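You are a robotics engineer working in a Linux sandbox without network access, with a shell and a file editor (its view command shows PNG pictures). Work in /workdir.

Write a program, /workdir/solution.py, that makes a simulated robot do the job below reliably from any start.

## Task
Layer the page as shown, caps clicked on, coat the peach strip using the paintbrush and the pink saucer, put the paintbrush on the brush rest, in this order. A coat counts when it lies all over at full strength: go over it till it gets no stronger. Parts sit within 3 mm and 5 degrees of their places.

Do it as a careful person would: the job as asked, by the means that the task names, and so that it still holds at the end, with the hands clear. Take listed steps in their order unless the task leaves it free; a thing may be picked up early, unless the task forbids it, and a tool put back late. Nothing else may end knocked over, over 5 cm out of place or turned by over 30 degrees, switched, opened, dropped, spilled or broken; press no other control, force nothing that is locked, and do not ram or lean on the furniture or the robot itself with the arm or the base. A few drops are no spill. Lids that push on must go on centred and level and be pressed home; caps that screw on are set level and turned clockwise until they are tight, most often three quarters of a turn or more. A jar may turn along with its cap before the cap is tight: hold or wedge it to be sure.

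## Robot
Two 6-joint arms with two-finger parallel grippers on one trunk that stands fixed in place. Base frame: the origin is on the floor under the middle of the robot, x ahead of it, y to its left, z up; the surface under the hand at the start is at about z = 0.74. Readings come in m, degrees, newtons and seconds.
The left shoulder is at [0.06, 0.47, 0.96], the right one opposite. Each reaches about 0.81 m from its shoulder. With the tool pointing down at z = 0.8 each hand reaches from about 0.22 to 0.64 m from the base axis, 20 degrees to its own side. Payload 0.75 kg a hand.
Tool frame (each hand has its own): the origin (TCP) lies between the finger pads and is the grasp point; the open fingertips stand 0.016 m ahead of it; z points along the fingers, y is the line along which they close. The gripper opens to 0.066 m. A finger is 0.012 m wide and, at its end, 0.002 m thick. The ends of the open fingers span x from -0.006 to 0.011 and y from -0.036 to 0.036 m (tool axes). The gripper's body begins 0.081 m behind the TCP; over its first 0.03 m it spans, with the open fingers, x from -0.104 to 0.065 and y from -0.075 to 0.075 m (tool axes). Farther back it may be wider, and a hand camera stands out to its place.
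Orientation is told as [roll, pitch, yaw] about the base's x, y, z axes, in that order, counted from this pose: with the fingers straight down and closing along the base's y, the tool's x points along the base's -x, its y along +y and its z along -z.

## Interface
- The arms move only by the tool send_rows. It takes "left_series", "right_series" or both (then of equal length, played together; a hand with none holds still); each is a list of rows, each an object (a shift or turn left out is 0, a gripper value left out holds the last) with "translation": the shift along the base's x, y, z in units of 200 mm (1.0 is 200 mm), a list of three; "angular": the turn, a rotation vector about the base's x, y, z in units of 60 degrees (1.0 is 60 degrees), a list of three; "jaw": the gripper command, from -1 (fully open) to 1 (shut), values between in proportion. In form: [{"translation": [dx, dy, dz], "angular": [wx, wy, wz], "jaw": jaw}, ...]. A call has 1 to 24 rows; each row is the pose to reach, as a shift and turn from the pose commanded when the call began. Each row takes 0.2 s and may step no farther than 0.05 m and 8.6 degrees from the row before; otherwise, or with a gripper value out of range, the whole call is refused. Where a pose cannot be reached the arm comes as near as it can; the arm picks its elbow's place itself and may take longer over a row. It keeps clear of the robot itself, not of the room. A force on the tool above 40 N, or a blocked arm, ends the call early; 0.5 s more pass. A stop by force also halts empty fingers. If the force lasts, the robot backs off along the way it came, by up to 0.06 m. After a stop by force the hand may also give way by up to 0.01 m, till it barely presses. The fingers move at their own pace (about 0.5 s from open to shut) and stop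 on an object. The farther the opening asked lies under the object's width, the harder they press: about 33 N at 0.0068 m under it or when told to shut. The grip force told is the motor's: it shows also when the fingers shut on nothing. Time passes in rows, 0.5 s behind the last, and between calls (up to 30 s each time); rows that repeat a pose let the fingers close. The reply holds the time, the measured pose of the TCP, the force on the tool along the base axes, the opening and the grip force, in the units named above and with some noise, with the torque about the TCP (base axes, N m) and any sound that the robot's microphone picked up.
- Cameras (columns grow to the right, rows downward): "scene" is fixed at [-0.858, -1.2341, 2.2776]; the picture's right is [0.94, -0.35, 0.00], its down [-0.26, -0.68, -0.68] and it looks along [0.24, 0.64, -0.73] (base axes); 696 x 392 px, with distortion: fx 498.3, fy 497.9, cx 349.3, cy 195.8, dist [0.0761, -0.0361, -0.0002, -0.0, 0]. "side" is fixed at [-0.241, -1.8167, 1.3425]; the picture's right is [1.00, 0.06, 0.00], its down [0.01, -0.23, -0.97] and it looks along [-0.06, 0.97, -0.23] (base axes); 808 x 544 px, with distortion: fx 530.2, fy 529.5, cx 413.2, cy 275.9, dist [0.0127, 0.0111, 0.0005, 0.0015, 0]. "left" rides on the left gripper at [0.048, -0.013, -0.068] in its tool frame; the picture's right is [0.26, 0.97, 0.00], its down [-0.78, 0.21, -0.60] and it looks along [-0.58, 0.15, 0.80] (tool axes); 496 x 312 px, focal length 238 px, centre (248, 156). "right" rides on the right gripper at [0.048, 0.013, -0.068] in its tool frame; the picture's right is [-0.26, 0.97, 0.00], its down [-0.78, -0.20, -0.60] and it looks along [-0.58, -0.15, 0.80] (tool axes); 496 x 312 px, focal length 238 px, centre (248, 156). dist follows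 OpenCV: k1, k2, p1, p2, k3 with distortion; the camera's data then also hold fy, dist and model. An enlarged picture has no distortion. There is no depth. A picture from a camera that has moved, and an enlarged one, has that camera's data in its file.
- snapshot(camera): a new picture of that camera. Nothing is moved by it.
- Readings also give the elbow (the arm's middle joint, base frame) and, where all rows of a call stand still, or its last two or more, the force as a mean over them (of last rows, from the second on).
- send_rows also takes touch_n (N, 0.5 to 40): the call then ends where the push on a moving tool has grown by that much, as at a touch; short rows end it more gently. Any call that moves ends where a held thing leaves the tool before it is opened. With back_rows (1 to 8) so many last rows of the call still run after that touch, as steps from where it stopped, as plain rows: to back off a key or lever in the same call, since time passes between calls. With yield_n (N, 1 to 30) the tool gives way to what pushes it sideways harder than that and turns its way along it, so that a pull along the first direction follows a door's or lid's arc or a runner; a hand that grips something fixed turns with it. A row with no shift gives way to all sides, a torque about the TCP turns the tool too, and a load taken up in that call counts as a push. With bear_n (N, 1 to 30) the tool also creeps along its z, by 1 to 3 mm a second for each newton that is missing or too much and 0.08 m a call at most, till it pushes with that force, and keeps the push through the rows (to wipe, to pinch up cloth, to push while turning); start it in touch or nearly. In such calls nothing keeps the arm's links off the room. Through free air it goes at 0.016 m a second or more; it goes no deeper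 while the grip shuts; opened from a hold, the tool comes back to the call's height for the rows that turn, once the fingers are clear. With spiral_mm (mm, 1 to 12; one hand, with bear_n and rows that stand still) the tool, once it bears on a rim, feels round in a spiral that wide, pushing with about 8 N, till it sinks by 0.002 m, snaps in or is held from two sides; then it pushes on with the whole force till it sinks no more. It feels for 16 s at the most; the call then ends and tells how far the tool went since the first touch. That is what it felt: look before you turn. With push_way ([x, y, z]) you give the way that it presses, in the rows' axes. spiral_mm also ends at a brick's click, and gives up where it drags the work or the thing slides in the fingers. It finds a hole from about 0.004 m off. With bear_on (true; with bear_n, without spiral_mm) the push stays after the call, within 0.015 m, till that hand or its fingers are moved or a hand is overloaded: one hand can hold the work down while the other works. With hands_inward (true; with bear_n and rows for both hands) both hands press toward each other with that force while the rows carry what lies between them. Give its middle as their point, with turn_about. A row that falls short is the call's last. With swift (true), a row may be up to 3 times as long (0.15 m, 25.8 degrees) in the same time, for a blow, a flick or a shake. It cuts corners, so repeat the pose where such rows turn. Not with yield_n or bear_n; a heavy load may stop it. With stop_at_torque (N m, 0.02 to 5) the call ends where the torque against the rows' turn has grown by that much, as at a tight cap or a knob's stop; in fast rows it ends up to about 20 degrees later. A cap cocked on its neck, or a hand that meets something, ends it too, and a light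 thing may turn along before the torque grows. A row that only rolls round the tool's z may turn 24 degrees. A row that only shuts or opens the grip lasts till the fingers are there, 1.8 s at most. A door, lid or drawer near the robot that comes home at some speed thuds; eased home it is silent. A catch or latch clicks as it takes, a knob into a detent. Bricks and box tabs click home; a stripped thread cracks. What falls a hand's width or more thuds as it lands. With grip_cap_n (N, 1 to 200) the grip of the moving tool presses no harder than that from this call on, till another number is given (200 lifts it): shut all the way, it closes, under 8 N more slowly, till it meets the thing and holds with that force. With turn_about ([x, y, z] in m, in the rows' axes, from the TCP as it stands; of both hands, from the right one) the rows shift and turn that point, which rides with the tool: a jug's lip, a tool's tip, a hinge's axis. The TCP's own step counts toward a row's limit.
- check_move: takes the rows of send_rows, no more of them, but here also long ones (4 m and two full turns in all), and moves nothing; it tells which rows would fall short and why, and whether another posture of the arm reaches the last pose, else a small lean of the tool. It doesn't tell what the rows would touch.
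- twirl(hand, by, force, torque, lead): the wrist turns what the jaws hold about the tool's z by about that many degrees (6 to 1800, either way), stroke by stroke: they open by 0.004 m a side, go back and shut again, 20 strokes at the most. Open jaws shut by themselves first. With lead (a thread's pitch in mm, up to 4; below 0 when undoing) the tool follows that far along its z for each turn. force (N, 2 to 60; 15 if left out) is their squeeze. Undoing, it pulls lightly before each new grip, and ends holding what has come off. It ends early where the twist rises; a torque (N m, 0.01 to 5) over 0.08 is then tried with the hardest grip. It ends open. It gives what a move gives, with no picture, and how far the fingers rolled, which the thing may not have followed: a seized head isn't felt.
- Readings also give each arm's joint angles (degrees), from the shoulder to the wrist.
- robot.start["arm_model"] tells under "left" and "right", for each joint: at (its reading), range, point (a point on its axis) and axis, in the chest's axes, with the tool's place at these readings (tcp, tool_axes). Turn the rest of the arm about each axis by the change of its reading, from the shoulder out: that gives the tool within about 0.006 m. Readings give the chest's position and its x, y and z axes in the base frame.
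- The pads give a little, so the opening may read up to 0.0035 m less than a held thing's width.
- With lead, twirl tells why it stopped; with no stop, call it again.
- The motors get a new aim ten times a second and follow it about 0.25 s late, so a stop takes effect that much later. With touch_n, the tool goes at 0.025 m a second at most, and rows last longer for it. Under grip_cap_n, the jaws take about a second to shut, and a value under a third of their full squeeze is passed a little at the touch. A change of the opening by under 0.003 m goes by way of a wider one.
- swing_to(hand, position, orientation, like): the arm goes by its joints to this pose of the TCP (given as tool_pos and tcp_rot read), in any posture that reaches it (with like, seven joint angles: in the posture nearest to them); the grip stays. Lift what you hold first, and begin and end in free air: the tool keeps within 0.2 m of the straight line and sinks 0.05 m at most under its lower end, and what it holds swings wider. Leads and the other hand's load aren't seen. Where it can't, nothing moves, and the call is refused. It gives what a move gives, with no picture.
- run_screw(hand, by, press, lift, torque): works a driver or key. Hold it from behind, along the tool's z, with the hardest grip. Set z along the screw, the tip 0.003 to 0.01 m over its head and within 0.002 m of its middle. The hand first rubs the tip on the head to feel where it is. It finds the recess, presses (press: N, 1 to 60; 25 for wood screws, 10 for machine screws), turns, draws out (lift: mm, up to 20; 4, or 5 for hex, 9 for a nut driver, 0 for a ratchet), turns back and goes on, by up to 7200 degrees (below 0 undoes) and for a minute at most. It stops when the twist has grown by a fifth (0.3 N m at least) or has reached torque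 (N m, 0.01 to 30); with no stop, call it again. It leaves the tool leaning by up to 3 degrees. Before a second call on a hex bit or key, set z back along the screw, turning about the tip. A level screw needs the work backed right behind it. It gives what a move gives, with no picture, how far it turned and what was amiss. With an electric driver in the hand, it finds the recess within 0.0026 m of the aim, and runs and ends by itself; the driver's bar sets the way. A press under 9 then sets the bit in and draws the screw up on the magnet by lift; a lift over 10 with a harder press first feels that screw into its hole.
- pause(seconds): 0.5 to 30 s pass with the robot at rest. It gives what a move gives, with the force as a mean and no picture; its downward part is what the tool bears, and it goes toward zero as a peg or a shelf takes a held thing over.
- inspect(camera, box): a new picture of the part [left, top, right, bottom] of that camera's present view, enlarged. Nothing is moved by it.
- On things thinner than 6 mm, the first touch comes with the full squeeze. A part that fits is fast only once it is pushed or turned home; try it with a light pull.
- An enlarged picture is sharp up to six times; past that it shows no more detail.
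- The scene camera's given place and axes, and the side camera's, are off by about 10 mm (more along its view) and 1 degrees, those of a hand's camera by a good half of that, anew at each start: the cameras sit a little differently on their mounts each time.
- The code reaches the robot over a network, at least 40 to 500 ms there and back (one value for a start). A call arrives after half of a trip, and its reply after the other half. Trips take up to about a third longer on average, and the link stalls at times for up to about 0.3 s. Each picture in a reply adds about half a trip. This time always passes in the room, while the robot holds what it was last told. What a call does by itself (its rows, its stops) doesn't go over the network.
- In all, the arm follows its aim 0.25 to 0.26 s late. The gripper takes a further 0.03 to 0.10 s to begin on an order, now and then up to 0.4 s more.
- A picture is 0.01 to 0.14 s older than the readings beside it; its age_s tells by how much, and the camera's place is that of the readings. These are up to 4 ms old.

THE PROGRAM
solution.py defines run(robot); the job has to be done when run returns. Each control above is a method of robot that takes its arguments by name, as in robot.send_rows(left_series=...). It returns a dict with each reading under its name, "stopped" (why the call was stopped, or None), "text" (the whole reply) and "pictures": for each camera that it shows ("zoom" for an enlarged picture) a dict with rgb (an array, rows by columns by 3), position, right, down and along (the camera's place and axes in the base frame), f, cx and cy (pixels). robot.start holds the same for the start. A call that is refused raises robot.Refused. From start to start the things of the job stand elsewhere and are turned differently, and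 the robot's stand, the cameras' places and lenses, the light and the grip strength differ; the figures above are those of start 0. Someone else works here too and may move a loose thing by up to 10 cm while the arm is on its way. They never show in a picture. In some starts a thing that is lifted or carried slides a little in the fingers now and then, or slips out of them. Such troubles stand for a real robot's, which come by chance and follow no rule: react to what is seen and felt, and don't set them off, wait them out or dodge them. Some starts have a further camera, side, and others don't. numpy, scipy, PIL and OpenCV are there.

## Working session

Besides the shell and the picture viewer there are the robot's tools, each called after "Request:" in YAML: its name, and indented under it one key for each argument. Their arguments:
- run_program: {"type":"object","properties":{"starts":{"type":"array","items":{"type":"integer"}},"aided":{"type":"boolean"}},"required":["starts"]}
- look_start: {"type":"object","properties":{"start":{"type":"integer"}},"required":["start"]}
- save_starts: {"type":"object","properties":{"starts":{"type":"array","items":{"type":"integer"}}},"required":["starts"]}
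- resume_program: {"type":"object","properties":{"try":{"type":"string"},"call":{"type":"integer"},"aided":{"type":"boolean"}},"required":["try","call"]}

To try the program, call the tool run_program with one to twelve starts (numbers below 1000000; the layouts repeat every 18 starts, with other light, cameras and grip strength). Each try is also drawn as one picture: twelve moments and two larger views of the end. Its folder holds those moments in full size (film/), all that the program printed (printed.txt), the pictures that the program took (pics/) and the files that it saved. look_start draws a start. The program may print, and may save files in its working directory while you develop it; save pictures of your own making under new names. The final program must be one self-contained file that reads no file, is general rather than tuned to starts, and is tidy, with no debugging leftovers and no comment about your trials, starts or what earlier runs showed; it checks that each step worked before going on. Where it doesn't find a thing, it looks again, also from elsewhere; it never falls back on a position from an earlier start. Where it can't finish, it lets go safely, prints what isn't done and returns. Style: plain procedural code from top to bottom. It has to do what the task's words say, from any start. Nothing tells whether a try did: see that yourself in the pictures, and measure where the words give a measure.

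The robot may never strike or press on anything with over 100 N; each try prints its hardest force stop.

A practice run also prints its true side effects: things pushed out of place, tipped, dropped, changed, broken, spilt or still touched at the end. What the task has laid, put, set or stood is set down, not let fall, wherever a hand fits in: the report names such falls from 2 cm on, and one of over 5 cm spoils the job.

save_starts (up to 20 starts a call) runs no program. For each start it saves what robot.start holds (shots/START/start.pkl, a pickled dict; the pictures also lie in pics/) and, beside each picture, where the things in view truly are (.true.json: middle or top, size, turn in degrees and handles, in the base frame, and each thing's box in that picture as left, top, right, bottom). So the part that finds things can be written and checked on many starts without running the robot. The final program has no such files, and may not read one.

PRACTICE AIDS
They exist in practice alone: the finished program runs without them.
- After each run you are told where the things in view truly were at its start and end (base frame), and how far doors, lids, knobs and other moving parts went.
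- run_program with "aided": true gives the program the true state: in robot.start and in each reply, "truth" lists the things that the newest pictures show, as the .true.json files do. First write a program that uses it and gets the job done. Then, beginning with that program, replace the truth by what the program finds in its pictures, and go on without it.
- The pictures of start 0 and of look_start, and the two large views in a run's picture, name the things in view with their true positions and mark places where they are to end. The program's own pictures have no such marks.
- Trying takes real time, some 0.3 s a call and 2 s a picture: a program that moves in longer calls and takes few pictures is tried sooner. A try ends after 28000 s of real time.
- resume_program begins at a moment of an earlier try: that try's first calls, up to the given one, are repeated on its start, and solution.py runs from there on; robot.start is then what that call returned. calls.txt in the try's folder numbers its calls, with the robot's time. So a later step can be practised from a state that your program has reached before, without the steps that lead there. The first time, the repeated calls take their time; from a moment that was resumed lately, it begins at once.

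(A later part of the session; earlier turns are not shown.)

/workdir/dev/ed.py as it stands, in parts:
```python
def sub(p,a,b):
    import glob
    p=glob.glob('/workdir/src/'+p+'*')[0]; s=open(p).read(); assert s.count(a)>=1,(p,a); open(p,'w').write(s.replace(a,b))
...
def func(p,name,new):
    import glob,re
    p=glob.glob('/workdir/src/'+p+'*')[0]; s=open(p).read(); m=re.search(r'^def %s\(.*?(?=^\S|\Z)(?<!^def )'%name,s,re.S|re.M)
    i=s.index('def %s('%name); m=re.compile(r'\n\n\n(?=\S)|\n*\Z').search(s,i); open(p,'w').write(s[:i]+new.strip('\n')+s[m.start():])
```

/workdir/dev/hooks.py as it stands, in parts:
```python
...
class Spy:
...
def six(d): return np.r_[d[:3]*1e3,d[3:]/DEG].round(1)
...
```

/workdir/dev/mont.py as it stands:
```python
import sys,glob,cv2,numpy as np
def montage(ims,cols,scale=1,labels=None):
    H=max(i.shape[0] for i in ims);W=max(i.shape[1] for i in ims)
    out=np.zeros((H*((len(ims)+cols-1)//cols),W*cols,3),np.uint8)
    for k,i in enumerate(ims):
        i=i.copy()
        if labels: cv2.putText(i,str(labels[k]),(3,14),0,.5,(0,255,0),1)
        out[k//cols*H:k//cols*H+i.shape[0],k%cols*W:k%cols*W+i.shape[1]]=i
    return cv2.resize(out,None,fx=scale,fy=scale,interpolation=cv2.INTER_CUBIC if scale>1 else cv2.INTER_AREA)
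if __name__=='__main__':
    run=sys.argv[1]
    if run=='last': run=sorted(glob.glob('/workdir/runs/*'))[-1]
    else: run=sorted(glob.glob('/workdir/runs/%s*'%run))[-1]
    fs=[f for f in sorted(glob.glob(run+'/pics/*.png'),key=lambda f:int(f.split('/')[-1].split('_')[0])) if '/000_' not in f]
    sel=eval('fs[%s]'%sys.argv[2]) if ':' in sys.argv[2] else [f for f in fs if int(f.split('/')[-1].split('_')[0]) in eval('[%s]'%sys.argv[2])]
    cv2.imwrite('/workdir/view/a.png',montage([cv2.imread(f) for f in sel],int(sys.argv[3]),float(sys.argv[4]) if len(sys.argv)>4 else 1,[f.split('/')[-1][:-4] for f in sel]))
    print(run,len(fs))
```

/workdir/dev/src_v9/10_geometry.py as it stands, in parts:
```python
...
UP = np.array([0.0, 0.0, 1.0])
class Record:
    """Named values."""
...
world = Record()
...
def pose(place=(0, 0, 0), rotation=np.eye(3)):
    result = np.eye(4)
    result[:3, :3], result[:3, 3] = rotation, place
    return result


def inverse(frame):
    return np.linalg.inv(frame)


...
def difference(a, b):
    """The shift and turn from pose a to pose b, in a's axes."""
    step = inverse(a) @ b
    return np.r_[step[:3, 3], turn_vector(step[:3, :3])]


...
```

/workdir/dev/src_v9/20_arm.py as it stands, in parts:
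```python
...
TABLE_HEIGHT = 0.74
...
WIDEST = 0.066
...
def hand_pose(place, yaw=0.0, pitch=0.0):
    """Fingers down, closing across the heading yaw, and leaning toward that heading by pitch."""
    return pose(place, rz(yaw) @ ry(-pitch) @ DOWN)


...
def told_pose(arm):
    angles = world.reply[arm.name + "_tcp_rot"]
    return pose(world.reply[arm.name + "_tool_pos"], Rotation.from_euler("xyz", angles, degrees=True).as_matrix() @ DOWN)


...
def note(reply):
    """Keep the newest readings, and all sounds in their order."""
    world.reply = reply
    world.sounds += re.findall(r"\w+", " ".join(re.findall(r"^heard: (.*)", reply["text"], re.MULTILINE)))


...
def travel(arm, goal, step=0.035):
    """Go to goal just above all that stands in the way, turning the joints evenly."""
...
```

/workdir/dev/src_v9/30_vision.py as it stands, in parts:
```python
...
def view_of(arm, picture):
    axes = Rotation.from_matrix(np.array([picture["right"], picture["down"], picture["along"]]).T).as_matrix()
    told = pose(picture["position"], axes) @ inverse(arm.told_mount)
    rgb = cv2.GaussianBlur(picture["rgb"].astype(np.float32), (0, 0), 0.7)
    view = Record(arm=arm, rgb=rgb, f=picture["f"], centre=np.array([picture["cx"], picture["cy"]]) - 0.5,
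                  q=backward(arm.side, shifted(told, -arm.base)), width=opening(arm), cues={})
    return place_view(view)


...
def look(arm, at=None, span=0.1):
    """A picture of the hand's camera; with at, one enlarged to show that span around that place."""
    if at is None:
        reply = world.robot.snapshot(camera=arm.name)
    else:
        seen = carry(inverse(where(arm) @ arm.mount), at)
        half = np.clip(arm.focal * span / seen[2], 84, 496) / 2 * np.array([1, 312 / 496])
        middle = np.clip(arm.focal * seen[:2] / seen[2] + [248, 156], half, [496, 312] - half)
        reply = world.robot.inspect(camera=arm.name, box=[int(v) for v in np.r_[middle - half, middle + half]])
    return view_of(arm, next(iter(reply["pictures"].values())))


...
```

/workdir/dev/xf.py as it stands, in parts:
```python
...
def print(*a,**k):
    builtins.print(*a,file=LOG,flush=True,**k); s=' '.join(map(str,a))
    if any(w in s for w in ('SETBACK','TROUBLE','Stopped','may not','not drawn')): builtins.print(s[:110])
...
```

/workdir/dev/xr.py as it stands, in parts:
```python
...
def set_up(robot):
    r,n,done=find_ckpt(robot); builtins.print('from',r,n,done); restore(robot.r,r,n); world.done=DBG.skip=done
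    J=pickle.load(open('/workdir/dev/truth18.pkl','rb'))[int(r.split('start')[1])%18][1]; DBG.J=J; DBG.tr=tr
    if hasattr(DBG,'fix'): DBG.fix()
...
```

```bash
cd /workdir; cat dev/hooks.py dev/xf.py dev/xr.py dev/x31.py dev/mk.sh dev/ed.py dev/lg.sh
```

```text
# ================= debug hooks
import pickle, copy, time, os
import sys,types
_m=types.ModuleType('rec'); _m.Record=Record; Record.__module__='rec'; sys.modules['rec']=_m
np.set_printoptions(precision=4,suppress=True,linewidth=200)
DBG=Record(n=0,calls=0,views=[],truth=None)
class Spy:
    def __init__(s,r): s.r=r; s.start=r.start; s.Refused=r.Refused
    def __getattr__(s,k):
        f=getattr(s.r,k)
        def g(**a):
            r=f(**a); DBG.calls+=1
            if 'truth' in r: DBG.truth=r['truth']
            if r.get('stopped'): print('  [%d] STOPPED'%DBG.calls,r['stopped'])
            for l in r.get('text','').split('\n'):
                if any(w in l.lower() for w in('sound','heard','click','thud','out of reach')): print('  [%d]'%DBG.calls,l[:200])
            return r
        return g
_view_of=view_of
def view_of(arm,picture):
    v=_view_of(arm,picture); v.n=DBG.calls
    w=copy.deepcopy({k:x for k,x in vars(world).items() if k not in('robot','reply','views')}) if getattr(DBG,'deep',0) else None
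    pickle.dump(dict(picture=picture,arm=arm,width=v.width,world=w,truth=DBG.truth),open('v%04d.pkl'%DBG.calls,'wb'))
    return v
_sight=sight
def sight(view,*a,**k):
    e=view.eye.copy(); ok=_sight(view,*a,**k); arm=view.arm
    d=difference(e,arm.sightings[-1][1]) if ok else np.zeros(6); d2=difference(view.eye,arm.sightings[-1][1]) if ok else d
    if getattr(DBG,'loud',0) or (ok and len(arm.sightings)>9 and norm(d[:3])>.0015) or not ok: print('  [%d] sight'%view.n,arm.name,ok,six(d),'left',six(d2))
    return ok
def showcal(arm): print(arm.name,'off',(arm.offsets/DEG).round(2),'sh',arm.shoulder.round(4),'mount',((arm.mount-arm.told_mount)[:3,3]*1e3).round(1),(turn_vector(arm.mount[:3,:3]@arm.told_mount[:3,:3].T)/DEG).round(2))
def ckpt(name=''):
    print('CKPT',name,DBG.calls); pickle.dump({k:x for k,x in vars(world).items() if k!='robot'},open('ckpt%d.pkl'%DBG.calls,'wb'))
def restore(robot,run,n):
    import glob
    world.sounds=[]; world.failures=[]; vars(world).update(pickle.load(open((glob.glob('/workdir/runs/%s/ckpt%d.pkl'%(run,n)) or glob.glob('/workdir/runs/%s*/ckpt%d.pkl'%(run,n)))[0],'rb'))); world.robot=Spy(robot); DBG.calls=n
def truth(name,cam='scene'):
    r=world.robot.snapshot(camera=cam)
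    for t in r.get('truth',[]):
        if name in t['name']: print('   T',t['name'],t.get('centre'),t.get('yaw'),t.get('tilt'),t.get('foot_top_z'),t.get('now',''))
def state(arm,tag=''):
    r=world.reply; T=where(arm); print('  [%d]'%DBG.calls,tag,(T[:3,3]*1e3).round(1),'F',r[arm.name+'_ft_force'],r.get(arm.name+'_mean force'),'w',opening(arm),r[arm.name+'_finger_force'])
def six(d): return np.r_[d[:3]*1e3,d[3:]/DEG].round(1)
def P(T): return (T[:3,3]*1e3).round().astype(int)
def say(*a): print('[%d]'%DBG.calls,*a)
_locate=locate
def locate(views,thing,frame,*a,**k):
    f=_locate(views,thing,frame,*a,**k); who=sys._getframe(1).f_code.co_name
    if who not in('fit_cap',) and not(who=='fit_grip' and (not f.seen or thing.kind!='brush' and a[1]!=20)) and sys._getframe(2).f_code.co_name!='find' or 0: say('  loc',who[:12],thing.kind,six(difference(frame,f.pose)),f.count,'%.2f'%f.share,f.seen)
    return f
_settle=settle
def settle(arm,*a,**k):
    n=DBG.calls; r=_settle(arm,*a,**k); say('  settle %.1f mm'%(r*1e3),DBG.calls-n); return r
_take=take
def take(plan):
    T=plan.tool; z=T[:3,2]; yaw=bearing(T[:,1])-np.pi/2
    say('TAKE',plan.arm.name,plan.thing.kind,P(plan.thing.pose),'tilt %d'%(tilt(plan.thing.pose)/DEG),'yaw %d pitch %d'%(wrap(yaw)/DEG,np.arcsin(z@rz(yaw)[:,0])/DEG),'w',plan.width,'score %.2f'%plan.score)
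    _take(plan); say('  held',opening(plan.arm),six(difference(inverse(plan.thing.pose)@plan.tool,plan.arm.grip)))
_press=press
def press(arm,goal,force):
    z=where(arm)[2,3]-goal[2,3]; _press(arm,goal,force); say('  press',force,'from %.1f'%(z*1e3),'to',((where(arm)-goal)[:3,3]*1e3).round(1),world.reply.get(arm.name+'_mean force'),world.sounds)
_let_go=let_go
def let_go(arm,w): state(arm,'let go'); _let_go(arm,w)
_check_cap=check_cap
def check_cap(cap):
    old=list(world.caps); _check_cap(cap); new=[c for c in world.caps if c not in old]
    say('check',P(cap.pose),'->',[(P(c.pose),round(tilt(c.pose)/DEG),round(bearing(c.pose[:,2])/DEG)) for c in new])
_find=find
def find(thing,views):
    r=_find(thing,views); say('FIND',thing.kind,r,P(thing.pose),round(bearing(thing.pose[:,0])/DEG),round(tilt(thing.pose)/DEG)); return r
def _si(s,m): Exception.__init__(s,m); say('SETBACK' if isinstance(s,Setback) else 'TROUBLE',m)
Setback.__init__=_si; Trouble.__init__=_si
_keep=keep_trying
def keep_trying(step,*a):
    say('STEP',step.__name__,[x if isinstance(x,int) else P(x.pose) for x in a],'t=%d'%world.reply['clock']); r=_keep(step,*a); world.done=getattr(world,'done',0)+1; ckpt(); return r
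DBG.deep=1
_shades=shades
def shades():
    s=_shades(); say('  shades',' '.join('%d/%d'%tuple(r*100) for r in s)); return s
_stroke=stroke
def stroke(patches,deeper):
    say('STROKE',patches[[0,-1]],deeper,[(e and (round(bearing(e.tip[:,0])/DEG),round(tilt(e.tip)/DEG),round(float(e.score),1))) for e in stroke_ends(world.right.grip,relief(world.brush))]); _stroke(patches,deeper)
_show_brush=show_brush
def show_brush():
    r=_show_brush(); g=world.right.grip; say('SHOWN loaded',r,'grip',P(g),'pitch %.1f'%(np.arcsin(g[0,2])/DEG),'roll %.0f'%roll_of(g),'w',opening(world.right))
    if getattr(DBG,'tr',0): DBG.tr('shown')
    return r
_run=run
def run(robot): _run(Spy(robot))
DBG.setbacks=0; DBG.most=99
def _si(s,m):
    Exception.__init__(s,m); say('SETBACK' if isinstance(s,Setback) else 'TROUBLE',m); DBG.setbacks+=1
    if DBG.setbacks>DBG.most: raise SystemExit
Setback.__init__=_si; Trouble.__init__=_si
def restore_view(robot,run,n):
    import glob
    vars(world).update(pickle.load(open((glob.glob('/workdir/runs/%s/v%04d.pkl'%(run,n)) or glob.glob('/workdir/runs/%s*/v%04d.pkl'%(run,n)))[0],'rb'))['world']); world.robot=Spy(robot); world.reply=robot.start; DBG.calls=n
def tr(tag,J=None,cam='right',use=False):
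    J=DBG.J if J is None else J
    r=world.robot.snapshot(camera=cam); T={t['name']:t for t in r.get('truth',[])}; arm=world.right
    if 'paintbrush' not in T or 'paintbrush bristles' not in T:
        if cam!='left': return tr(tag,J,'scene' if cam=='right' else 'left',use)
        return say('T',tag,'unseen')
    b,h=T['paintbrush'],T['paintbrush bristles']; c=np.array(b['centre'])-J; p=np.array(h['pivot'])-J; W=where(arm)
    x=(p-c)/norm(p-c); y=np.array(h['axis'],float); y-=x*(x@y); y/=norm(y); y*=np.sign(y@W[:3,1])
    B=pose(p-x*.096,np.array([x,y,np.cross(x,y)]).T); I=inverse(W)@B
    say('T',tag,'pivot',(p*1e3).round().astype(int),'bend',h['now'],'slope %.0f'%(-np.arcsin(x[2])/DEG),'pitch %.1f'%(np.arcsin(I[2,0])/DEG),'roll %.0f'%(np.arcsin(I[1,2])/DEG),'err',((p-carry(W@inverse(arm.grip),[.096,0,0]))*1e3).round(1) if arm.held else '')
    if use: arm.grip=inverse(B)@W
    return pose(-BRUSH_TIP)@arm.grip
DBG.J=(.4385,.05,.74)
DBG.deep=1; DBG.most=12
import builtins
LOG=open('log.txt','w'); DBG.short=[]
def print(*a,**k):
    builtins.print(*a,file=LOG,flush=True,**k); s=' '.join(map(str,a))
    if any(w in s for w in ('SETBACK','TROUBLE','Stopped','may not','not drawn')): builtins.print(s[:110])
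_locate2=locate
def locate(views,thing,frame,*a,**k):
    f=_locate(views,thing,frame,*a,**k); who=sys._getframe(1).f_code.co_name
    if who not in('fit_cap','fit_grip') and sys._getframe(2).f_code.co_name not in('find','strip_fits'): say('  loc',who[:12],thing.kind,six(difference(frame,f.pose)),f.count,'%.2f'%f.share,f.seen)
    return f
_fit_grip=fit_grip
def fit_grip(arm,*a):
    g=arm.grip; _fit_grip(arm,*a)
    if arm.held.kind!='brush': say('  grip',arm.held.kind,six(difference(inverse(g),inverse(arm.grip))))
_run2=run
def run(robot):
    J=[t['centre'] for t in robot.start.get('truth',[]) if 'journal' in t['name']]
    if J: DBG.J=(J[0][0],J[0][1],.74); DBG.tr=tr
    _run2(robot)
def tr(tag,J=None,cam='right',use=False):
    J=DBG.J if J is None else J
    r=world.robot.snapshot(camera=cam); T={t['name']:t for t in r.get('truth',[])}; arm=world.right
    if 'paintbrush' not in T or 'paintbrush bristles' not in T:
        if cam!='left': return tr(tag,J,'scene' if cam=='right' else 'left',use)
        return say('T',tag,'unseen')
    b,h=T['paintbrush'],T['paintbrush bristles']; c=np.array(b['centre'])-J; p=np.array(h['pivot'])-J; W=where(arm)
    x=(p-c)/norm(p-c); y=np.array(h['axis'],float); y-=x*(x@y); y/=norm(y); y*=np.sign(y@W[:3,1])
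    B=pose(p-x*.096,np.array([x,y,np.cross(x,y)]).T); I=inverse(W)@B
    say('T',tag,'pivot',(p*1e3).round().astype(int),'bend',h['now'],'slope %.0f'%(-np.arcsin(x[2])/DEG),'pitch %.1f'%(np.arcsin(I[2,0])/DEG),'roll %.0f'%(np.arcsin(I[1,2])/DEG),'err',((p-carry(W@inverse(arm.grip),[.096,0,0]))*1e3).round(1) if arm.held else '')
    if use: arm.grip=inverse(B)@W
    return pose(-BRUSH_TIP)@arm.grip
DBG.J=(.4385,.05,.74)
DBG.deep=1; DBG.most=12
import builtins
LOG=open('log.txt','w'); DBG.short=[]
def print(*a,**k):
    builtins.print(*a,file=LOG,flush=True,**k); s=' '.join(map(str,a))
    if any(w in s for w in ('SETBACK','TROUBLE','Stopped','may not','not drawn')): builtins.print(s[:110])
_locate2=locate
def locate(views,thing,frame,*a,**k):
    f=_locate(views,thing,frame,*a,**k); who=sys._getframe(1).f_code.co_name
    if who not in('fit_cap','fit_grip') and sys._getframe(2).f_code.co_name not in('find','strip_fits'): say('  loc',who[:12],thing.kind,six(difference(frame,f.pose)),f.count,'%.2f'%f.share,f.seen)
    return f
_fit_grip=fit_grip
def fit_grip(arm,*a):
    g=arm.grip; _fit_grip(arm,*a)
    if arm.held.kind!='brush': say('  grip',arm.held.kind,six(difference(inverse(g),inverse(arm.grip))))
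_run2=run
def run(robot):
    J=[t['centre'] for t in robot.start.get('truth',[]) if 'journal' in t['name']]
    if J: DBG.J=(J[0][0],J[0][1],.74); DBG.tr=tr
    _run2(robot)
# resume from whichever checkpoint matches
def find_ckpt(robot):
    import glob
    for d in sorted(glob.glob('/workdir/runs/*_start*'),reverse=True):
        if d.split('/')[-1]<'059': break
        fs=sorted(glob.glob(d+'/ckpt*.pkl'),key=lambda f:int(f.split('ckpt')[1][:-4]))
        for i,f in enumerate(fs):
            w=pickle.load(open(f,'rb'))
            if abs(w['reply']['clock']-robot.start['clock'])<12 and norm(np.array(w['reply']['right_tool_pos'])-robot.start['right_tool_pos'])<.002 and norm(np.array(w['reply']['left_tool_pos'])-robot.start['left_tool_pos'])<.002:
                return d.split('/')[-1],int(f.split('ckpt')[1][:-4]),w.get('done',i+1)
    raise RuntimeError('no ckpt')
_keep3=keep_trying; DBG.skip=0; DBG.only=99
def keep_trying(step,*a):
    if DBG.skip>0: DBG.skip-=1; return
    if DBG.only<=0: raise SystemExit
    DBG.only-=1
    return _keep3(step,*a)
def set_up(robot):
    r,n,done=find_ckpt(robot); builtins.print('from',r,n,done); restore(robot.r,r,n); world.done=DBG.skip=done
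    J=pickle.load(open('/workdir/dev/truth18.pkl','rb'))[int(r.split('start')[1])%18][1]; DBG.J=J; DBG.tr=tr
    if hasattr(DBG,'fix'): DBG.fix()
def run(robot): _run2(robot)
def capt(tag,cam='right'):
    r=world.robot.snapshot(camera=cam); arm=getattr(world,cam); T=r.get('truth',[])
    J=[t for t in T if 'journal' in t['name']]; J=np.array(J[0]['centre']) if J else DBG.JJ; DBG.JJ=J
    p=J+[DBG.post.pose[0,3],DBG.post.pose[1,3],0]; c=min((t for t in T if 'cap' in t['name']),key=lambda t:norm(np.array(t['centre'])-p))
    est=(where(arm)@inverse(arm.grip))[:3,3]-DBG.post.pose[:3,3]
    say(tag,'true',((np.array(c['centre'])-p)*1e3-[0,0,DBG.post.pose[2,3]*1e3+740-J[2]*1e3]).round(1),'tilt',c.get('tilt'),'est',(est*1e3).round(1),'F',world.reply[cam+'_ft_force'],world.sounds,'J',J)
def run(robot):
    restore_view(robot,'081_start110',281); DBG.deep=0; DBG.JJ=np.array([.489,0,.765])
    arm=world.right; post=DBG.post=world.posts[1]; cap=arm.held
    seat=pose(post.pose[:3,3]+6*MM*UP,(where(arm)@inverse(arm.grip))[:3,:3]); seat=pose(seat[:3,3],rz(bearing(seat[:,0])))
    capt('hover0')
    view=see_held(arm); fit = locate([view], post, post.pose, np.r_[MM, MM, 0.5 * MM, np.full(3, 0.1 * DEG)], 13)
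    goal = shifted(seat @ arm.grip, (fit.pose - post.pose)[:3, 3]); capt('hover')
    settle(arm, shifted(goal, 0.011 * UP), points=carry(inverse(arm.grip), [-6 * MM * UP])); capt('11'); world.sounds=[]
    move(arm, shifted(goal, 0.004 * UP), step=0.003); capt('4')
    press(arm,goal,12); capt('12N')
    send(arm,[command_for(arm,told_joints(arm),AT_REST)]); capt('relaxed')
    set_jaw(arm,CAP_RELEASE); capt('open')
    arm.held=None
    move(arm,shifted(where(arm),.02*UP)); capt('up')
#!/bin/bash
# mk.sh [experiment] : assemble solution.py
cd /workdir; if [ -z "$1" ]; then cat src/*.py > solution.py; else cat src/*.py dev/hooks.py dev/$1.py > solution.py; fi; python3 -c "import ast;ast.parse(open('solution.py').read())"
def sub(p,a,b):
    import glob
    p=glob.glob('/workdir/src/'+p+'*')[0]; s=open(p).read(); assert s.count(a)>=1,(p,a); open(p,'w').write(s.replace(a,b))
def cut(p,a):
    import glob
    p=glob.glob('/workdir/src/'+p+'*')[0]; s=open(p).read(); open(p,'w').write(s[:s.index(a)])
def add(p,t):
    import glob
    open(glob.glob('/workdir/src/'+p+'*')[0],'a').write(t)
def func(p,name,new):
    import glob,re
    p=glob.glob('/workdir/src/'+p+'*')[0]; s=open(p).read(); m=re.search(r'^def %s\(.*?(?=^\S|\Z)(?<!^def )'%name,s,re.S|re.M)
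    i=s.index('def %s('%name); m=re.compile(r'\n\n\n(?=\S)|\n*\Z').search(s,i); open(p,'w').write(s[:i]+new.strip('\n')+s[m.start():])
#!/bin/bash
# short log of the newest (or named) run
d=$(ls -d /workdir/runs/${1:-0}* | tail -1); grep -v "sight\|settle\|let go\|CKPT\| T shown\|heard" $d/log.txt | cut -c1-${2:-120}
```

```bash
cd /workdir; cat dev/t69.py; python3 - <<'E'
import pickle,glob
f=sorted(glob.glob('/workdir/shots/*/start.pkl'))
print(len(f))
for g in f[:20]:
    s=pickle.load(open(g,'rb'))
    for n in('left','right'):
        p=s['pictures'][n]; print(g.split('/')[-2],n,p['rgb'].shape,p['f'],p['cx'],p['cy'],[k for k in p if k not in('rgb','position','right','down','along','f','cx','cy')],end=' | ')
    print()
E
```

```text
from lib import *
for s in sorted(glob.glob('/workdir/shots/*/start.pkl'))[:40]:
    d=pickle.load(open(s,'rb')); world.reply=d; o=[]
    for name,side in(('left',-1),('right',1)):
        arm=make_arm(name,side); p=d['pictures'][name]
        axes=Rotation.from_matrix(np.array([p["right"],p["down"],p["along"]]).T).as_matrix()
        o.append(six(difference(arm.told_mount,inverse(told_pose(arm))@pose(p['position'],axes))).round(1)); o.append(p['f'])
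    print(s.split('/')[-2],*o)
28
0 left (312, 496, 3) 238.0 248.0 156.0 ['age_s'] | 0 right (312, 496, 3) 238.0 248.0 156.0 ['age_s'] | 
1 left (312, 496, 3) 238.0 248.0 156.0 ['age_s'] | 1 right (312, 496, 3) 238.0 248.0 156.0 ['age_s'] | 
10 left (312, 496, 3) 238.0 248.0 156.0 ['age_s'] | 10 right (312, 496, 3) 238.0 248.0 156.0 ['age_s'] | 
1000 left (312, 496, 3) 238.0 248.0 156.0 ['age_s'] | 1000 right (312, 496, 3) 238.0 248.0 156.0 ['age_s'] | 
101 left (312, 496, 3) 238.0 248.0 156.0 ['age_s'] | 101 right (312, 496, 3) 238.0 248.0 156.0 ['age_s'] | 
11 left (312, 496, 3) 238.0 248.0 156.0 ['age_s'] | 11 right (312, 496, 3) 238.0 248.0 156.0 ['age_s'] | 
12 left (312, 496, 3) 238.0 248.0 156.0 ['age_s'] | 12 right (312, 496, 3) 238.0 248.0 156.0 ['age_s'] | 
13 left (312, 496, 3) 238.0 248.0 156.0 ['age_s'] | 13 right (312, 496, 3) 238.0 248.0 156.0 ['age_s'] | 
14 left (312, 496, 3) 238.0 248.0 156.0 ['age_s'] | 14 right (312, 496, 3) 238.0 248.0 156.0 ['age_s'] | 
15 left (312, 496, 3) 238.0 248.0 156.0 ['age_s'] | 15 right (312, 496, 3) 238.0 248.0 156.0 ['age_s'] | 
16 left (312, 496, 3) 238.0 248.0 156.0 ['age_s'] | 16 right (312, 496, 3) 238.0 248.0 156.0 ['age_s'] | 
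17 left (312, 496, 3) 238.0 248.0 156.0 ['age_s'] | 17 right (312, 496, 3) 238.0 248.0 156.0 ['age_s'] | 
18 left (312, 496, 3) 238.0 248.0 156.0 ['age_s'] | 18 right (312, 496, 3) 238.0 248.0 156.0 ['age_s'] | 
19 left (312, 496, 3) 238.0 248.0 156.0 ['age_s'] | 19 right (312, 496, 3) 238.0 248.0 156.0 ['age_s'] | 
2 left (312, 496, 3) 238.0 248.0 156.0 ['age_s'] | 2 right (312, 496, 3) 238.0 248.0 156.0 ['age_s'] | 
20 left (312, 496, 3) 238.0 248.0 156.0 ['age_s'] | 20 right (312, 496, 3) 238.0 248.0 156.0 ['age_s'] | 
21 left (312, 496, 3) 238.0 248.0 156.0 ['age_s'] | 21 right (312, 496, 3) 238.0 248.0 156.0 ['age_s'] | 
22 left (312, 496, 3) 238.0 248.0 156.0 ['age_s'] | 22 right (312, 496, 3) 238.0 248.0 156.0 ['age_s'] | 
26 left (312, 496, 3) 238.0 248.0 156.0 ['age_s'] | 26 right (312, 496, 3) 238.0 248.0 156.0 ['age_s'] | 
3 left (312, 496, 3) 238.0 248.0 156.0 ['age_s'] | 3 right (312, 496, 3) 238.0 248.0 156.0 ['age_s'] | 
```

```bash
cd /workdir/dev; python3 t69.py | cut -c1-170; cat lib.py | head -30
```

```text
0 [ 0.2  0.1 -0.1  0.   0.  -0. ] 238.0 [-0.  -0.  -0.3  0.   0.  -0.1] 238.0
1 [ 0.  -0.  -0.4 -0.   0.  -0. ] 238.0 [ 0.3  0.2  0.  -0.1 -0.  -0.1] 238.0
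10 [ 0.2 -0.   0.2 -0.1 -0.2  0. ] 238.0 [-0.3 -0.3 -0.4 -0.  -0.1 -0. ] 238.0
1000 [-0.1  0.   0.1 -0.  -0.  -0. ] 238.0 [ 0.1 -0.2 -0.  -0.1 -0.  -0.1] 238.0
101 [ 0.3 -0.2  4.8 -0.  -0.  -0. ] 238.0 [ 0.   0.3  0.4 -0.1  0.  -0. ] 238.0
11 [ 0.6  0.1 -0.2 -0.1 -0.  -0.1] 238.0 [-0.6 -0.4 -0.2 -0.  -0.1 -0. ] 238.0
12 [-0.2 -0.2  0.1  0.1 -0.  -0. ] 238.0 [ 0.4  0.1 -0.1  0.1 -0.  -0. ] 238.0
13 [ 0.  -0.1  0.  -0.   0.  -0. ] 238.0 [-0.   0.3  0.2  0.   0.  -0.1] 238.0
14 [ 0.4 -0.1  0.2 -0.  -0.  -0.1] 238.0 [-0.6  0.3 -0.1 -0.  -0.  -0.1] 238.0
15 [-0.   0.2  0.  -0.1 -0.  -0. ] 238.0 [ 0.  -0.4 -0.1 -0.1  0.   0. ] 238.0
16 [ 0.2 -0.  -0.1  0.1 -0.  -0.1] 238.0 [-0.6 -0.1  0.2  0.   0.  -0.2] 238.0
17 [ 0.3 -0.   0.3 -0.1 -0.1 -0. ] 238.0 [-0.2 -0.4 -0.4 -0.  -0.  -0. ] 238.0
18 [ 0.2 -0.1  0.4 -0.1 -0.  -0. ] 238.0 [-0.2 -0.3 -0.2 -0.  -0.  -0. ] 238.0
19 [ 0.5  0.   0.2 -0.  -0.  -0.1] 238.0 [ 0.5  0.  -0.4 -0.1  0.  -0.1] 238.0
2 [ 0.   0.2  0.  -0.1 -0.2 -0.1] 238.0 [ 0.4  0.1  0.  -0.1 -0.2 -0.1] 238.0
20 [ 0.3 -0.2  0.1  0.  -0.1  0. ] 238.0 [ 0.2  0.4  0.2  0.  -0.1 -0. ] 238.0
21 [ 0.2  0.2 -0.3 -0.1 -0.  -0. ] 238.0 [ 0.1 -0.  -0.2 -0.   0.  -0. ] 238.0
22 [ 0.4  0.1  0.2 -0.1 -0.1 -0.2] 238.0 [-0.5 -0.3 -0.4 -0.2  0.  -0.1] 238.0
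26 [ 0.2  0.1  0.1 -0.1 -0.2 -0.1] 238.0 [-0.6 -0.2 -0.2 -0.  -0.1 -0.1] 238.0
3 [ 0.   0.1  0.2  0.1 -0.1 -0.1] 238.0 [ 0.  -0.2 -0.4  0.  -0.  -0. ] 238.0
36 [ 0.4  0.1 -0.  -0.1 -0.  -0.1] 238.0 [-0.1 -0.3  0.1 -0.1  0.1 -0. ] 238.0
4 [ 0.2  0.   0.2 -0.   0.1 -0.1] 238.0 [-0.6 -0.3 -0.1  0.   0.  -0. ] 238.0
5 [ 0.4 -0.1  0.1 -0.  -0.  -0.1] 238.0 [-0.6  0.2 -0.1 -0.  -0.  -0.1] 238.0
54321 [ 0.7  0.1 -0.  -0.1 -0.2 -0. ] 238.0 [-0.6  0.2 -0.1 -0.1 -0.1 -0. ] 238.0
6 [-0.   0.1 -0.  -0.  -0.1  0. ] 238.0 [-0.4  0.1  0.3 -0.  -0.1 -0. ] 238.0
7 [ 0.1 -0.1 -0.4 -0.2 -0.  -0.1] 238.0 [ 0.2 -0.1  0.2 -0.2  0.   0. ] 238.0
8 [ 0.1  0.1  0.  -0.  -0.1 -0. ] 238.0 [-0.8 -0.1 -0.1 -0.1 -0.  -0.1] 238.0
9 [ 0.4 -0.   0.1 -0.   0.  -0.1] 238.0 [-0.2 -1.3  0.5 -0.   0.  -0.2] 238.0
import glob,json,pickle,sys,time,__main__
exec(''.join(open(f).read() for f in sorted(glob.glob('/workdir/src/*.py'))))
import sys,types
_m=types.ModuleType('rec'); _m.Record=Record; Record.__module__='rec'; sys.modules['rec']=_m
from mont import montage
def heading(f): return bearing(f[:,0])
np.set_printoptions(precision=4,suppress=True,linewidth=200)
def draw(view,things,covers=None,sc=1,fingers=False,reach=3):
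    im=cv2.resize(view.rgb[...,::-1].clip(0,255).astype(np.uint8),None,fx=sc,fy=sc,interpolation=cv2.INTER_CUBIC)
    for t in things:
        for u in outline(view,carry(t.pose,t.points),5/sc)[1]: cv2.circle(im,tuple(np.int32((u+.5)*sc)),0 if sc>1 else 1,(0,255,0),-1)
        if covers is not None:
            for u in trace(view,t,t.pose,reach,covers)[1]: cv2.circle(im,tuple(np.int32((u+.5)*sc)),1,(0,0,255),-1)
    if fingers: e=cv2.Canny(cv2.resize(view.fingers.astype(np.uint8)*255,None,fx=sc,fy=sc),50,100)>0; im[e]=(255,0,255)
    cv2.putText(im,str(getattr(view,'n','')),(3,14),0,.5,(0,255,255),1)
    return im
def rundir(run): return (glob.glob('/workdir/runs/%s'%run) or sorted(glob.glob('/workdir/runs/%s*'%run)))[-1]
def loadview(run,n,arm=None):
    d=pickle.load(open(rundir(run)+'/v%04d.pkl'%n,'rb'))
    if d.get('world'): vars(world).update(d['world'])
    a=arm or d['arm']; vars(a).setdefault('held',None); world.reply={a.name+'_gripper_width':d['width']}; v=view_of(a,d['picture']); v.n=n; v.truth=d['truth']; return v
def nums(run): return [int(f[-8:-4]) for f in sorted(glob.glob(rundir(run)+'/v*.pkl'))]
def show(ims,cols=3,sc=1,name='a'): cv2.imwrite('/workdir/view/%s.png'%name,montage(ims,cols,sc))
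def showcal(arm): print(arm.name,'off',(arm.offsets/DEG).round(2),'sh',arm.shoulder.round(4),'mount',((arm.mount-arm.told_mount)[:3,3]*1e3).round(1),(turn_vector(arm.mount[:3,:3]@arm.told_mount[:3,:3].T)/DEG).round(2))
def six(d): return np.r_[d[:3]*1e3,d[3:]/DEG].round(2)
```

```bash
cd /workdir; cat > dev/x33.py <<'E'
def run(robot):
    set_up(Spy(robot))
    def m(arm,p):
        axes=Rotation.from_matrix(np.array([p["right"],p["down"],p["along"]]).T).as_matrix()
        return six(difference(arm.told_mount,inverse(told_pose(arm))@pose(p['position'],axes))).round(1)
    for k in range(3):
        note(robot.pause(seconds=0.5))
        print(*[m(a,next(iter(robot.snapshot(camera=a.name)['pictures'].values()))) for a in (world.left,world.right)])
    for a in (world.left,world.right):
        travel(a, hand_pose(a.shoulder + [0.27, 0.2 * a.side, 0.0],.3,.2))
        print(m(a,next(iter(robot.snapshot(camera=a.name)['pictures'].values()))))
E
dev/mk.sh x33
```

```text
(no output)
```

Request:
run_program:
  starts: [101,9,8]
  aided: true

```text
start 101: the program ran to its end; ended at 15 s after 15 calls; force stops 0; side effects: none; picture: runs/085_start101/film.png
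truly, at the start (base frame, m): blue strip middle [0.49, 0.275, 0.763], turned -90.0 degrees; blue strip middle [0.49, -0.1, 0.763], turned -90.0 degrees; black strip middle [0.49, 0.355, 0.763], turned -90.0 degrees; black strip middle [0.49, 0.425, 0.763], turned -90.0 degrees; peach strip middle [0.49, 0.188, 0.763], turned -90.0 degrees; post cap middle [0.357, -0.423, 0.746], turned -149.0 degrees; post cap middle [0.412, -0.217, 0.755], turned -72.0 degrees; post cap middle [0.347, -0.052, 0.755], turned -47.0 degrees; post cap middle [0.555, -0.05, 0.755], turned -117.0 degrees; post cap middle [0.508, -0.421, 0.746], turned 11.0 degrees; post cap middle [0.418, -0.049, 0.755], turned 71.0 degrees; paintbrush middle [0.467, -0.185, 0.77], turned 0.0 degrees; pink saucer middle [0.466, -0.317, 0.755], turned -73.0 degrees; brush rest top [0.465, -0.185, 0.765], turned 90.0 degrees; journal with brass posts middle [0.49, 0.05, 0.765], turned -90.0 degrees; brown work board middle [0.49, 0.05, 0.755], turned -90.0 degrees
truly, at the end (base frame, m): blue strip middle [0.49, 0.275, 0.763], turned -90.0 degrees; blue strip middle [0.49, -0.1, 0.763], turned -90.0 degrees; black strip middle [0.49, 0.355, 0.763], turned -90.0 degrees; black strip middle [0.49, 0.425, 0.763], turned -90.0 degrees; peach strip middle [0.49, 0.188, 0.763], turned -90.0 degrees; post cap middle [0.412, -0.217, 0.755], turned -72.0 degrees; post cap middle [0.347, -0.052, 0.755], turned -47.0 degrees; post cap middle [0.508, -0.421, 0.746], turned 11.0 degrees; post cap middle [0.418, -0.049, 0.755], turned 71.0 degrees; paintbrush middle [0.467, -0.185, 0.77], turned 0.0 degrees; pink saucer middle [0.466, -0.317, 0.755], turned -73.0 degrees; brush rest top [0.465, -0.185, 0.765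], turned 90.0 degrees; paintbrush bristles middle [0.572, -0.185, 0.771], turned to 0.1 degrees (shut -45.0, open 45.0); journal with brass posts middle [0.49, 0.05, 0.765], turned -90.0 degrees; brown work board middle [0.49, 0.05, 0.755], turned -90.0 degrees
truly, parts that move: paintbrush bristles turns from -45 (shut) to 45 (open) degrees: 0.1 at the start, 0.1 to 0.1 on the way, 0.1 at the end
[ 0.3 -0.1  4.7 -0.  -0.1 -0. ] [ 0.2  0.5  0.3 -0.   0.  -0.1]
[ 0.2 -0.2  4.8 -0.  -0.  -0. ] [ 0.2  0.5  0.3 -0.   0.1 -0. ]
[ 0.1 -0.3  5.3 -0.1 -0.  -0. ] [ 0.3  0.4  0.3 -0.   0.  -0.1]
[-0.2 -0.1  4.8 -0.1 -0.  -0. ]
[-0.   0.5  0.6  0.   0.  -0. ]

start 9: the program ran to its end; ended at 13 s after 15 calls; force stops 0; side effects: none; picture: runs/085_start9/film.png
truly, at the start (base frame, m): blue strip middle [0.44, 0.325, 0.763], turned -90.0 degrees; blue strip middle [0.44, -0.05, 0.763], turned -90.0 degrees; black strip middle [0.44, 0.405, 0.763], turned -90.0 degrees; black strip middle [0.44, 0.475, 0.763], turned -90.0 degrees; peach strip middle [0.44, 0.238, 0.763], turned -90.0 degrees; post cap middle [0.583, -0.092, 0.755], turned 61.0 degrees; post cap middle [0.302, 0.048, 0.755], turned 56.0 degrees; post cap middle [0.316, -0.366, 0.746], turned 112.0 degrees; post cap middle [0.258, -0.305, 0.746], turned 6.0 degrees; post cap middle [0.431, -0.181, 0.755], turned -144.0 degrees; post cap middle [0.528, -0.142, 0.755], turned 1.0 degrees; paintbrush middle [0.48, -0.097, 0.768], turned -91.0 degrees; pink saucer middle [0.543, -0.258, 0.755], turned -5.0 degrees; brush rest top [0.415, -0.135, 0.765], turned 90.0 degrees; journal with brass posts middle [0.44, 0.1, 0.765], turned -90.0 degrees; brown work board middle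 [0.44, 0.1, 0.755], turned -90.0 degrees
truly, at the end (base frame, m): blue strip middle [0.44, 0.325, 0.763], turned -90.0 degrees; blue strip middle [0.44, -0.05, 0.763], turned -90.0 degrees; black strip middle [0.44, 0.405, 0.763], turned -90.0 degrees; black strip middle [0.44, 0.475, 0.763], turned -90.0 degrees; peach strip middle [0.44, 0.238, 0.763], turned -90.0 degrees; post cap middle [0.583, -0.092, 0.755], turned 61.0 degrees; post cap middle [0.316, -0.366, 0.746], turned 112.0 degrees; post cap middle [0.258, -0.305, 0.746], turned 6.0 degrees; post cap middle [0.431, -0.181, 0.755], turned -144.0 degrees; post cap middle [0.528, -0.142, 0.755], turned 1.0 degrees; paintbrush middle [0.48, -0.097, 0.768], turned -91.0 degrees; pink saucer middle [0.543, -0.258, 0.755], turned -5.0 degrees; brush rest top [0.415, -0.135, 0.765], turned 90.0 degrees; paintbrush bristles middle [0.477, -0.2, 0.752], turned to -1.2 degrees (shut -45.0, open 45.0); journal with brass posts middle [0.44, 0.1, 0.765], turned -90.0 degrees; brown work board middle [0.44, 0.1, 0.755], turned -90.0 degrees
truly, parts that move: paintbrush bristles turns from -45 (shut) to 45 (open) degrees: -1.2 at the start, -1.2 to -1.2 on the way, -1.2 at the end
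[ 0.3 -0.3  0.1 -0.1 -0.  -0.1] [ 0.2 -0.8  0.3 -0.1  0.  -0.1]
[ 0.4 -0.3  0.1 -0.1 -0.1 -0.2] [ 0.1 -0.9  0.4 -0.1  0.  -0.1]
[ 0.3 -0.2  0.1 -0.   0.  -0.1] [ 0.  -0.8  0.5 -0.   0.  -0.1]
[ 0.1 -0.  -0.  -0.1  0.1 -0.1]
[-0.3 -1.1  0.3 -0.   0.  -0.1]

start 8: the program ran to its end; ended at 19 s after 15 calls; force stops 0; side effects: none; picture: runs/085_start8/film.png
truly, at the start (base frame, m): blue strip middle [0.44, 0.275, 0.763], turned -90.0 degrees; blue strip middle [0.44, -0.1, 0.763], turned -90.0 degrees; black strip middle [0.44, 0.355, 0.763], turned -90.0 degrees; black strip middle [0.44, 0.425, 0.763], turned -90.0 degrees; peach strip middle [0.44, 0.188, 0.763], turned -90.0 degrees; post cap middle [0.342, -0.16, 0.755], turned -129.0 degrees; post cap middle [0.609, -0.109, 0.746], turned -122.0 degrees; post cap middle [0.45, -0.047, 0.755], turned -80.0 degrees; post cap middle [0.611, -0.286, 0.746], turned -39.0 degrees; post cap middle [0.5, -0.435, 0.746], turned -55.0 degrees; post cap middle [0.442, -0.427, 0.746], turned 128.0 degrees; paintbrush middle [0.509, -0.177, 0.764], turned 2.0 degrees; pink saucer middle [0.523, -0.314, 0.755], turned 86.0 degrees; brush rest top [0.415, -0.185, 0.765], turned 90.0 degrees; journal with brass posts middle [0.44, 0.05, 0.765], turned -90.0 degrees; brown work board middle [0.44, 0.05, 0.755], turned -90.0 degrees
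truly, at the end (base frame, m): blue strip middle [0.44, 0.275, 0.763], turned -90.0 degrees; blue strip middle [0.44, -0.1, 0.763], turned -90.0 degrees; black strip middle [0.44, 0.355, 0.763], turned -90.0 degrees; black strip middle [0.44, 0.425, 0.763], turned -90.0 degrees; peach strip middle [0.44, 0.188, 0.763], turned -90.0 degrees; post cap middle [0.342, -0.16, 0.755], turned -129.0 degrees; post cap middle [0.609, -0.109, 0.746], turned -122.0 degrees; post cap middle [0.45, -0.047, 0.755], turned -80.0 degrees; post cap middle [0.611, -0.286, 0.746], turned -39.0 degrees; post cap middle [0.5, -0.435, 0.746], turned -55.0 degrees; post cap middle [0.442, -0.427, 0.746], turned 128.0 degrees; paintbrush middle [0.509, -0.177, 0.764], turned 2.0 degrees; pink saucer middle [0.523, -0.314, 0.755], turned 86.0 degrees; brush rest top [0.415, -0.185, 0.765], turned 90.0 degrees; journal with brass posts middle [0.44, 0.05, 0.765], turned -90.0 degrees; brown work board middle [0.44, 0.05, 0.755], turned -90.0 degrees
[ 0.5  0.6  0.  -0.  -0.1 -0. ] [-0.8  0.1 -0.2 -0.  -0.  -0.1]
[ 0.7  0.5  0.1 -0.1 -0.2 -0.1] [-0.7  0.2 -0.1 -0.1 -0.  -0.1]
[ 0.3 -0.1  0.2 -0.1 -0.1 -0. ] [-0.8  0.1 -0.  -0.1  0.  -0.1]
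[ 0.3 -0.1  0.1 -0.  -0.1 -0.1]
[-0.6 -0.1 -0.  -0.1 -0.  -0. ]
```

```bash
cd /workdir/dev; cp -r ../src src_v10; python3 - <<'E'
from ed import *
func('20','make_arm','''
def camera_pose(picture):
    axes = np.array([picture["right"], picture["down"], picture["along"]]).T
    return pose(picture["position"], Rotation.from_matrix(axes).as_matrix())


def make_arm(name, side):
    picture, base = world.robot.start["pictures"][name], np.array([0.06, -0.47 * side, 0.96])
    arm = Record(name=name, side=side, base=base, offsets=np.zeros(6), shoulder=base - TABLE_HEIGHT * UP, sightings=[],
                 command=None, seen_mount=None, jaw=WIDEST, held=None, grip=None,
                 focal=picture["f"], size=np.array(picture["rgb"].shape[1::-1]))
    arm.mount = arm.told_mount = inverse(told_pose(arm)) @ camera_pose(picture)
    return arm
''')
sub('30','''    axes = Rotation.from_matrix(np.array([picture["right"], picture["down"], picture["along"]]).T).as_matrix()
    told = pose(picture["position"], axes) @ inverse(arm.told_mount)
''','''    told = camera_pose(picture) @ inverse(arm.told_mount)
''')
sub('30','''        half = np.clip(arm.focal * span / seen[2], 84, 496) / 2 * np.array([1, 312 / 496])
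        middle = np.clip(arm.focal * seen[:2] / seen[2] + [248, 156], half, [496, 312] - half)
''','''        half = arm.size / 2 * np.clip(arm.focal * span / seen[2] / arm.size[0], 0.17, 1)
        middle = np.clip(arm.focal * seen[:2] / seen[2] + arm.size / 2, half, arm.size - half)
''')
E
cat >> hooks.py <<'E'
Record.size=np.array([496,312])
E
cat >> lib.py <<'E'
Record.size=np.array([496,312])
E
grep -n "press\|snap\|pop" /workdir/runs/081_start10[0-7]/log.txt | cut -c1-150 | head -70
```

```text
/workdir/runs/081_start100/log.txt:85:  [171] heard: snap
/workdir/runs/081_start100/log.txt:86:[171]   press 12 from 5.1 to [-0.3  0.7 -2.7] [2.81, -1.8, 13.6] ['snap']
/workdir/runs/081_start100/log.txt:100:  [186] heard: snap
/workdir/runs/081_start100/log.txt:101:[186]   press 12 from 4.0 to [-0.3  0.8 -2.8] [0.08, -0.39, 15.46] ['snap']
/workdir/runs/081_start100/log.txt:123:  [218] heard: snap
/workdir/runs/081_start100/log.txt:124:[218]   press 12 from 5.4 to [-0.3  0.9 -3. ] [2.51, -1.2, 13.58] ['snap']
/workdir/runs/081_start100/log.txt:143:  [254] heard: snap
/workdir/runs/081_start100/log.txt:144:[254]   press 12 from 5.9 to [-0.9 -1.4 -3.6] [0.75, 0.91, 14.17] ['snap']
/workdir/runs/081_start100/log.txt:167:  [288] heard: snap
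/workdir/runs/081_start100/log.txt:168:[288]   press 12 from 6.3 to [-1.1  1.  -3. ] [2.83, -2.22, 13.74] ['snap']
/workdir/runs/081_start100/log.txt:208:  [350] heard: snap
/workdir/runs/081_start100/log.txt:209:[350]   press 12 from 5.1 to [-1.   1.  -3.5] [1.17, -1.74, 12.99] ['snap']
/workdir/runs/081_start101/log.txt:115:  [223] heard: snap
/workdir/runs/081_start101/log.txt:116:[223]   press 12 from 4.3 to [-0.2 -0.3 -0.5] [4.31, -3.33, 14.94] ['snap']
/workdir/runs/081_start101/log.txt:130:  [240] heard: snap
/workdir/runs/081_start101/log.txt:131:[240]   press 12 from 4.8 to [-0.6  0.2  0.7] [3.54, -3.51, 14.61] ['snap']
/workdir/runs/081_start101/log.txt:153:[275]   press 12 from 3.2 to [-0.2 -0.1  0.5] [0.39, -1.0, 16.07] []
/workdir/runs/081_start101/log.txt:154:[276]   press 22 from 0.5 to [ 0.3  0.  -0.2] [1.07, -0.61, 26.2] []
/workdir/runs/081_start101/log.txt:159:[284]   press 12 from 4.3 to [ 0.2 -0.1  1.2] [-1.84, 1.94, 19.76] []
/workdir/runs/081_start101/log.txt:160:  [285] heard: snap
/workdir/runs/081_start101/log.txt:161:[285]   press 22 from 1.2 to [ 0.3 -0.1  0.3] [-0.43, 0.73, 28.77] ['snap']
/workdir/runs/081_start101/log.txt:163:  [286] heard: pop
/workdir/runs/081_start101/log.txt:164:  [287] heard: snap
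/workdir/runs/081_start101/log.txt:177:  [300] heard: snap
/workdir/runs/081_start101/log.txt:178:[300]   press 12 from 5.6 to [-0.1 -0.3 -0.6] [0.24, 0.1, 15.3] ['snap']
/workdir/runs/081_start101/log.txt:200:  [335] heard: snap
/workdir/runs/081_start101/log.txt:201:[335]   press 12 from 4.4 to [-0.1  0.2 -0.3] [7.27, -5.56, 13.09] ['snap']
/workdir/runs/081_start101/log.txt:215:  [353] heard: snap
/workdir/runs/081_start101/log.txt:216:[353]   press 12 from 5.6 to [ 0.3 -0.8 -2.2] [2.17, 3.1, 14.5] ['snap']
/workdir/runs/081_start101/log.txt:223:[367]   press 22 from 5.0 to [-0.3  0.7  2.7] [-1.71, 1.57, 34.15] ['snap']
/workdir/runs/081_start102/log.txt:110:[202]   press 12 from 4.1 to [-1.8  0.2 -5. ] [3.02, -3.27, 12.03] []
/workdir/runs/081_start102/log.txt:111:[203]   press 22 from -5.0 to [-2.  -0.1 -6.2] [5.49, -4.45, 22.51] []
/workdir/runs/081_start102/log.txt:116:  [213] heard: snap
/workdir/runs/081_start102/log.txt:117:[213]   press 12 from 4.8 to [ 0.5 -1.3 -2.3] [7.74, -6.61, 13.13] ['snap']
/workdir/runs/081_start102/log.txt:130:  [230] heard: snap
/workdir/runs/081_start102/log.txt:131:[230]   press 12 from 8.3 to [-0.3 -1.2 -1.2] [-0.05, 0.17, 14.88] ['snap']
/workdir/runs/081_start102/log.txt:145:  [248] heard: snap
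/workdir/runs/081_start102/log.txt:146:[248]   press 12 from 6.8 to [ 0.1 -0.6 -0.5] [0.23, 0.03, 16.05] ['snap']
/workdir/runs/081_start102/log.txt:159:  [262] heard: snap
/workdir/runs/081_start102/log.txt:160:[262]   press 12 from 4.8 to [ 0.7 -0.1 -0.2] [0.18, 0.39, 15.8] ['snap']
/workdir/runs/081_start102/log.txt:176:[290]   press 12 from 3.6 to [-0.  -1.3 -1.2] [3.85, 3.38, 13.34] []
/workdir/runs/081_start102/log.txt:177:  [291] heard: snap
/workdir/runs/081_start102/log.txt:178:[291]   press 22 from -1.2 to [-0.7 -1.9 -5.2] [3.96, 3.3, 22.44] ['snap']
/workdir/runs/081_start102/log.txt:191:  [308] heard: snap
/workdir/runs/081_start102/log.txt:192:[308]   press 12 from 6.2 to [ 0.5 -0.1  0.7] [1.16, 1.34, 15.44] ['snap']
/workdir/runs/081_start103/log.txt:99:  [197] heard: snap
/workdir/runs/081_start103/log.txt:100:[197]   press 12 from 7.5 to [-0.   0.4 -1.1] [1.57, -0.21, 14.82] ['snap']
/workdir/runs/081_start103/log.txt:112:  [217] heard: snap
/workdir/runs/081_start103/log.txt:113:[217]   press 12 from 4.2 to [ 0.5  0.5 -1.6] [-5.54, 3.29, 17.77] ['snap']
/workdir/runs/081_start103/log.txt:126:  [234] heard: snap
/workdir/runs/081_start103/log.txt:127:[234]   press 12 from 4.4 to [ 0.3  0.2 -0.9] [0.26, -0.36, 17.29] ['snap']
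/workdir/runs/081_start103/log.txt:149:  [269] heard: snap
/workdir/runs/081_start103/log.txt:150:[269]   press 12 from 6.0 to [ 0.6  0.2 -0.3] [-0.3, 0.39, 16.91] ['snap']
/workdir/runs/081_start103/log.txt:172:  [305] heard: snap
/workdir/runs/081_start103/log.txt:173:[305]   press 12 from 5.6 to [-0.1  0.4 -0.4] [-0.48, 0.1, 16.16] ['snap']
/workdir/runs/081_start103/log.txt:205:  [374] heard: snap
/workdir/runs/081_start103/log.txt:206:[374]   press 12 from 5.4 to [ 0.1  0.3 -0.1] [-1.0, 0.77, 16.87] ['snap']
/workdir/runs/081_start104/log.txt:85:  [175] heard: snap
/workdir/runs/081_start104/log.txt:86:[175]   press 12 from 4.0 to [-0.2 -0.1 -1.5] [-2.01, 1.41, 16.27] ['snap']
/workdir/runs/081_start104/log.txt:100:  [198] heard: snap
/workdir/runs/081_start104/log.txt:101:[198]   press 12 from 6.7 to [ 0.  -0.3 -2.2] [3.24, -2.43, 14.28] ['snap']
/workdir/runs/081_start104/log.txt:125:  [234] heard: snap
/workdir/runs/081_start104/log.txt:126:[234]   press 12 from 3.7 to [-0.3 -0.1  0. ] [1.54, -0.03, 17.4] ['snap']
/workdir/runs/081_start104/log.txt:139:  [250] heard: snap
/workdir/runs/081_start104/log.txt:140:[250]   press 12 from 7.6 to [ 0.5 -0.2 -2.1] [-1.49, -3.34, 17.33] ['snap']
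/workdir/runs/081_start104/log.txt:163:  [289] heard: snap
/workdir/runs/081_start104/log.txt:164:[289]   press 12 from 2.7 to [-0.4 -0.4  0.2] [2.01, -2.17, 17.06] ['snap']
/workdir/runs/081_start104/log.txt:196:  [345] heard: snap
/workdir/runs/081_start104/log.txt:197:[345]   press 12 from 5.1 to [-1.  -0.4 -1.1] [1.02, -1.9, 17.16] ['snap']
/workdir/runs/081_start105/log.txt:101:  [182] heard: snap
```

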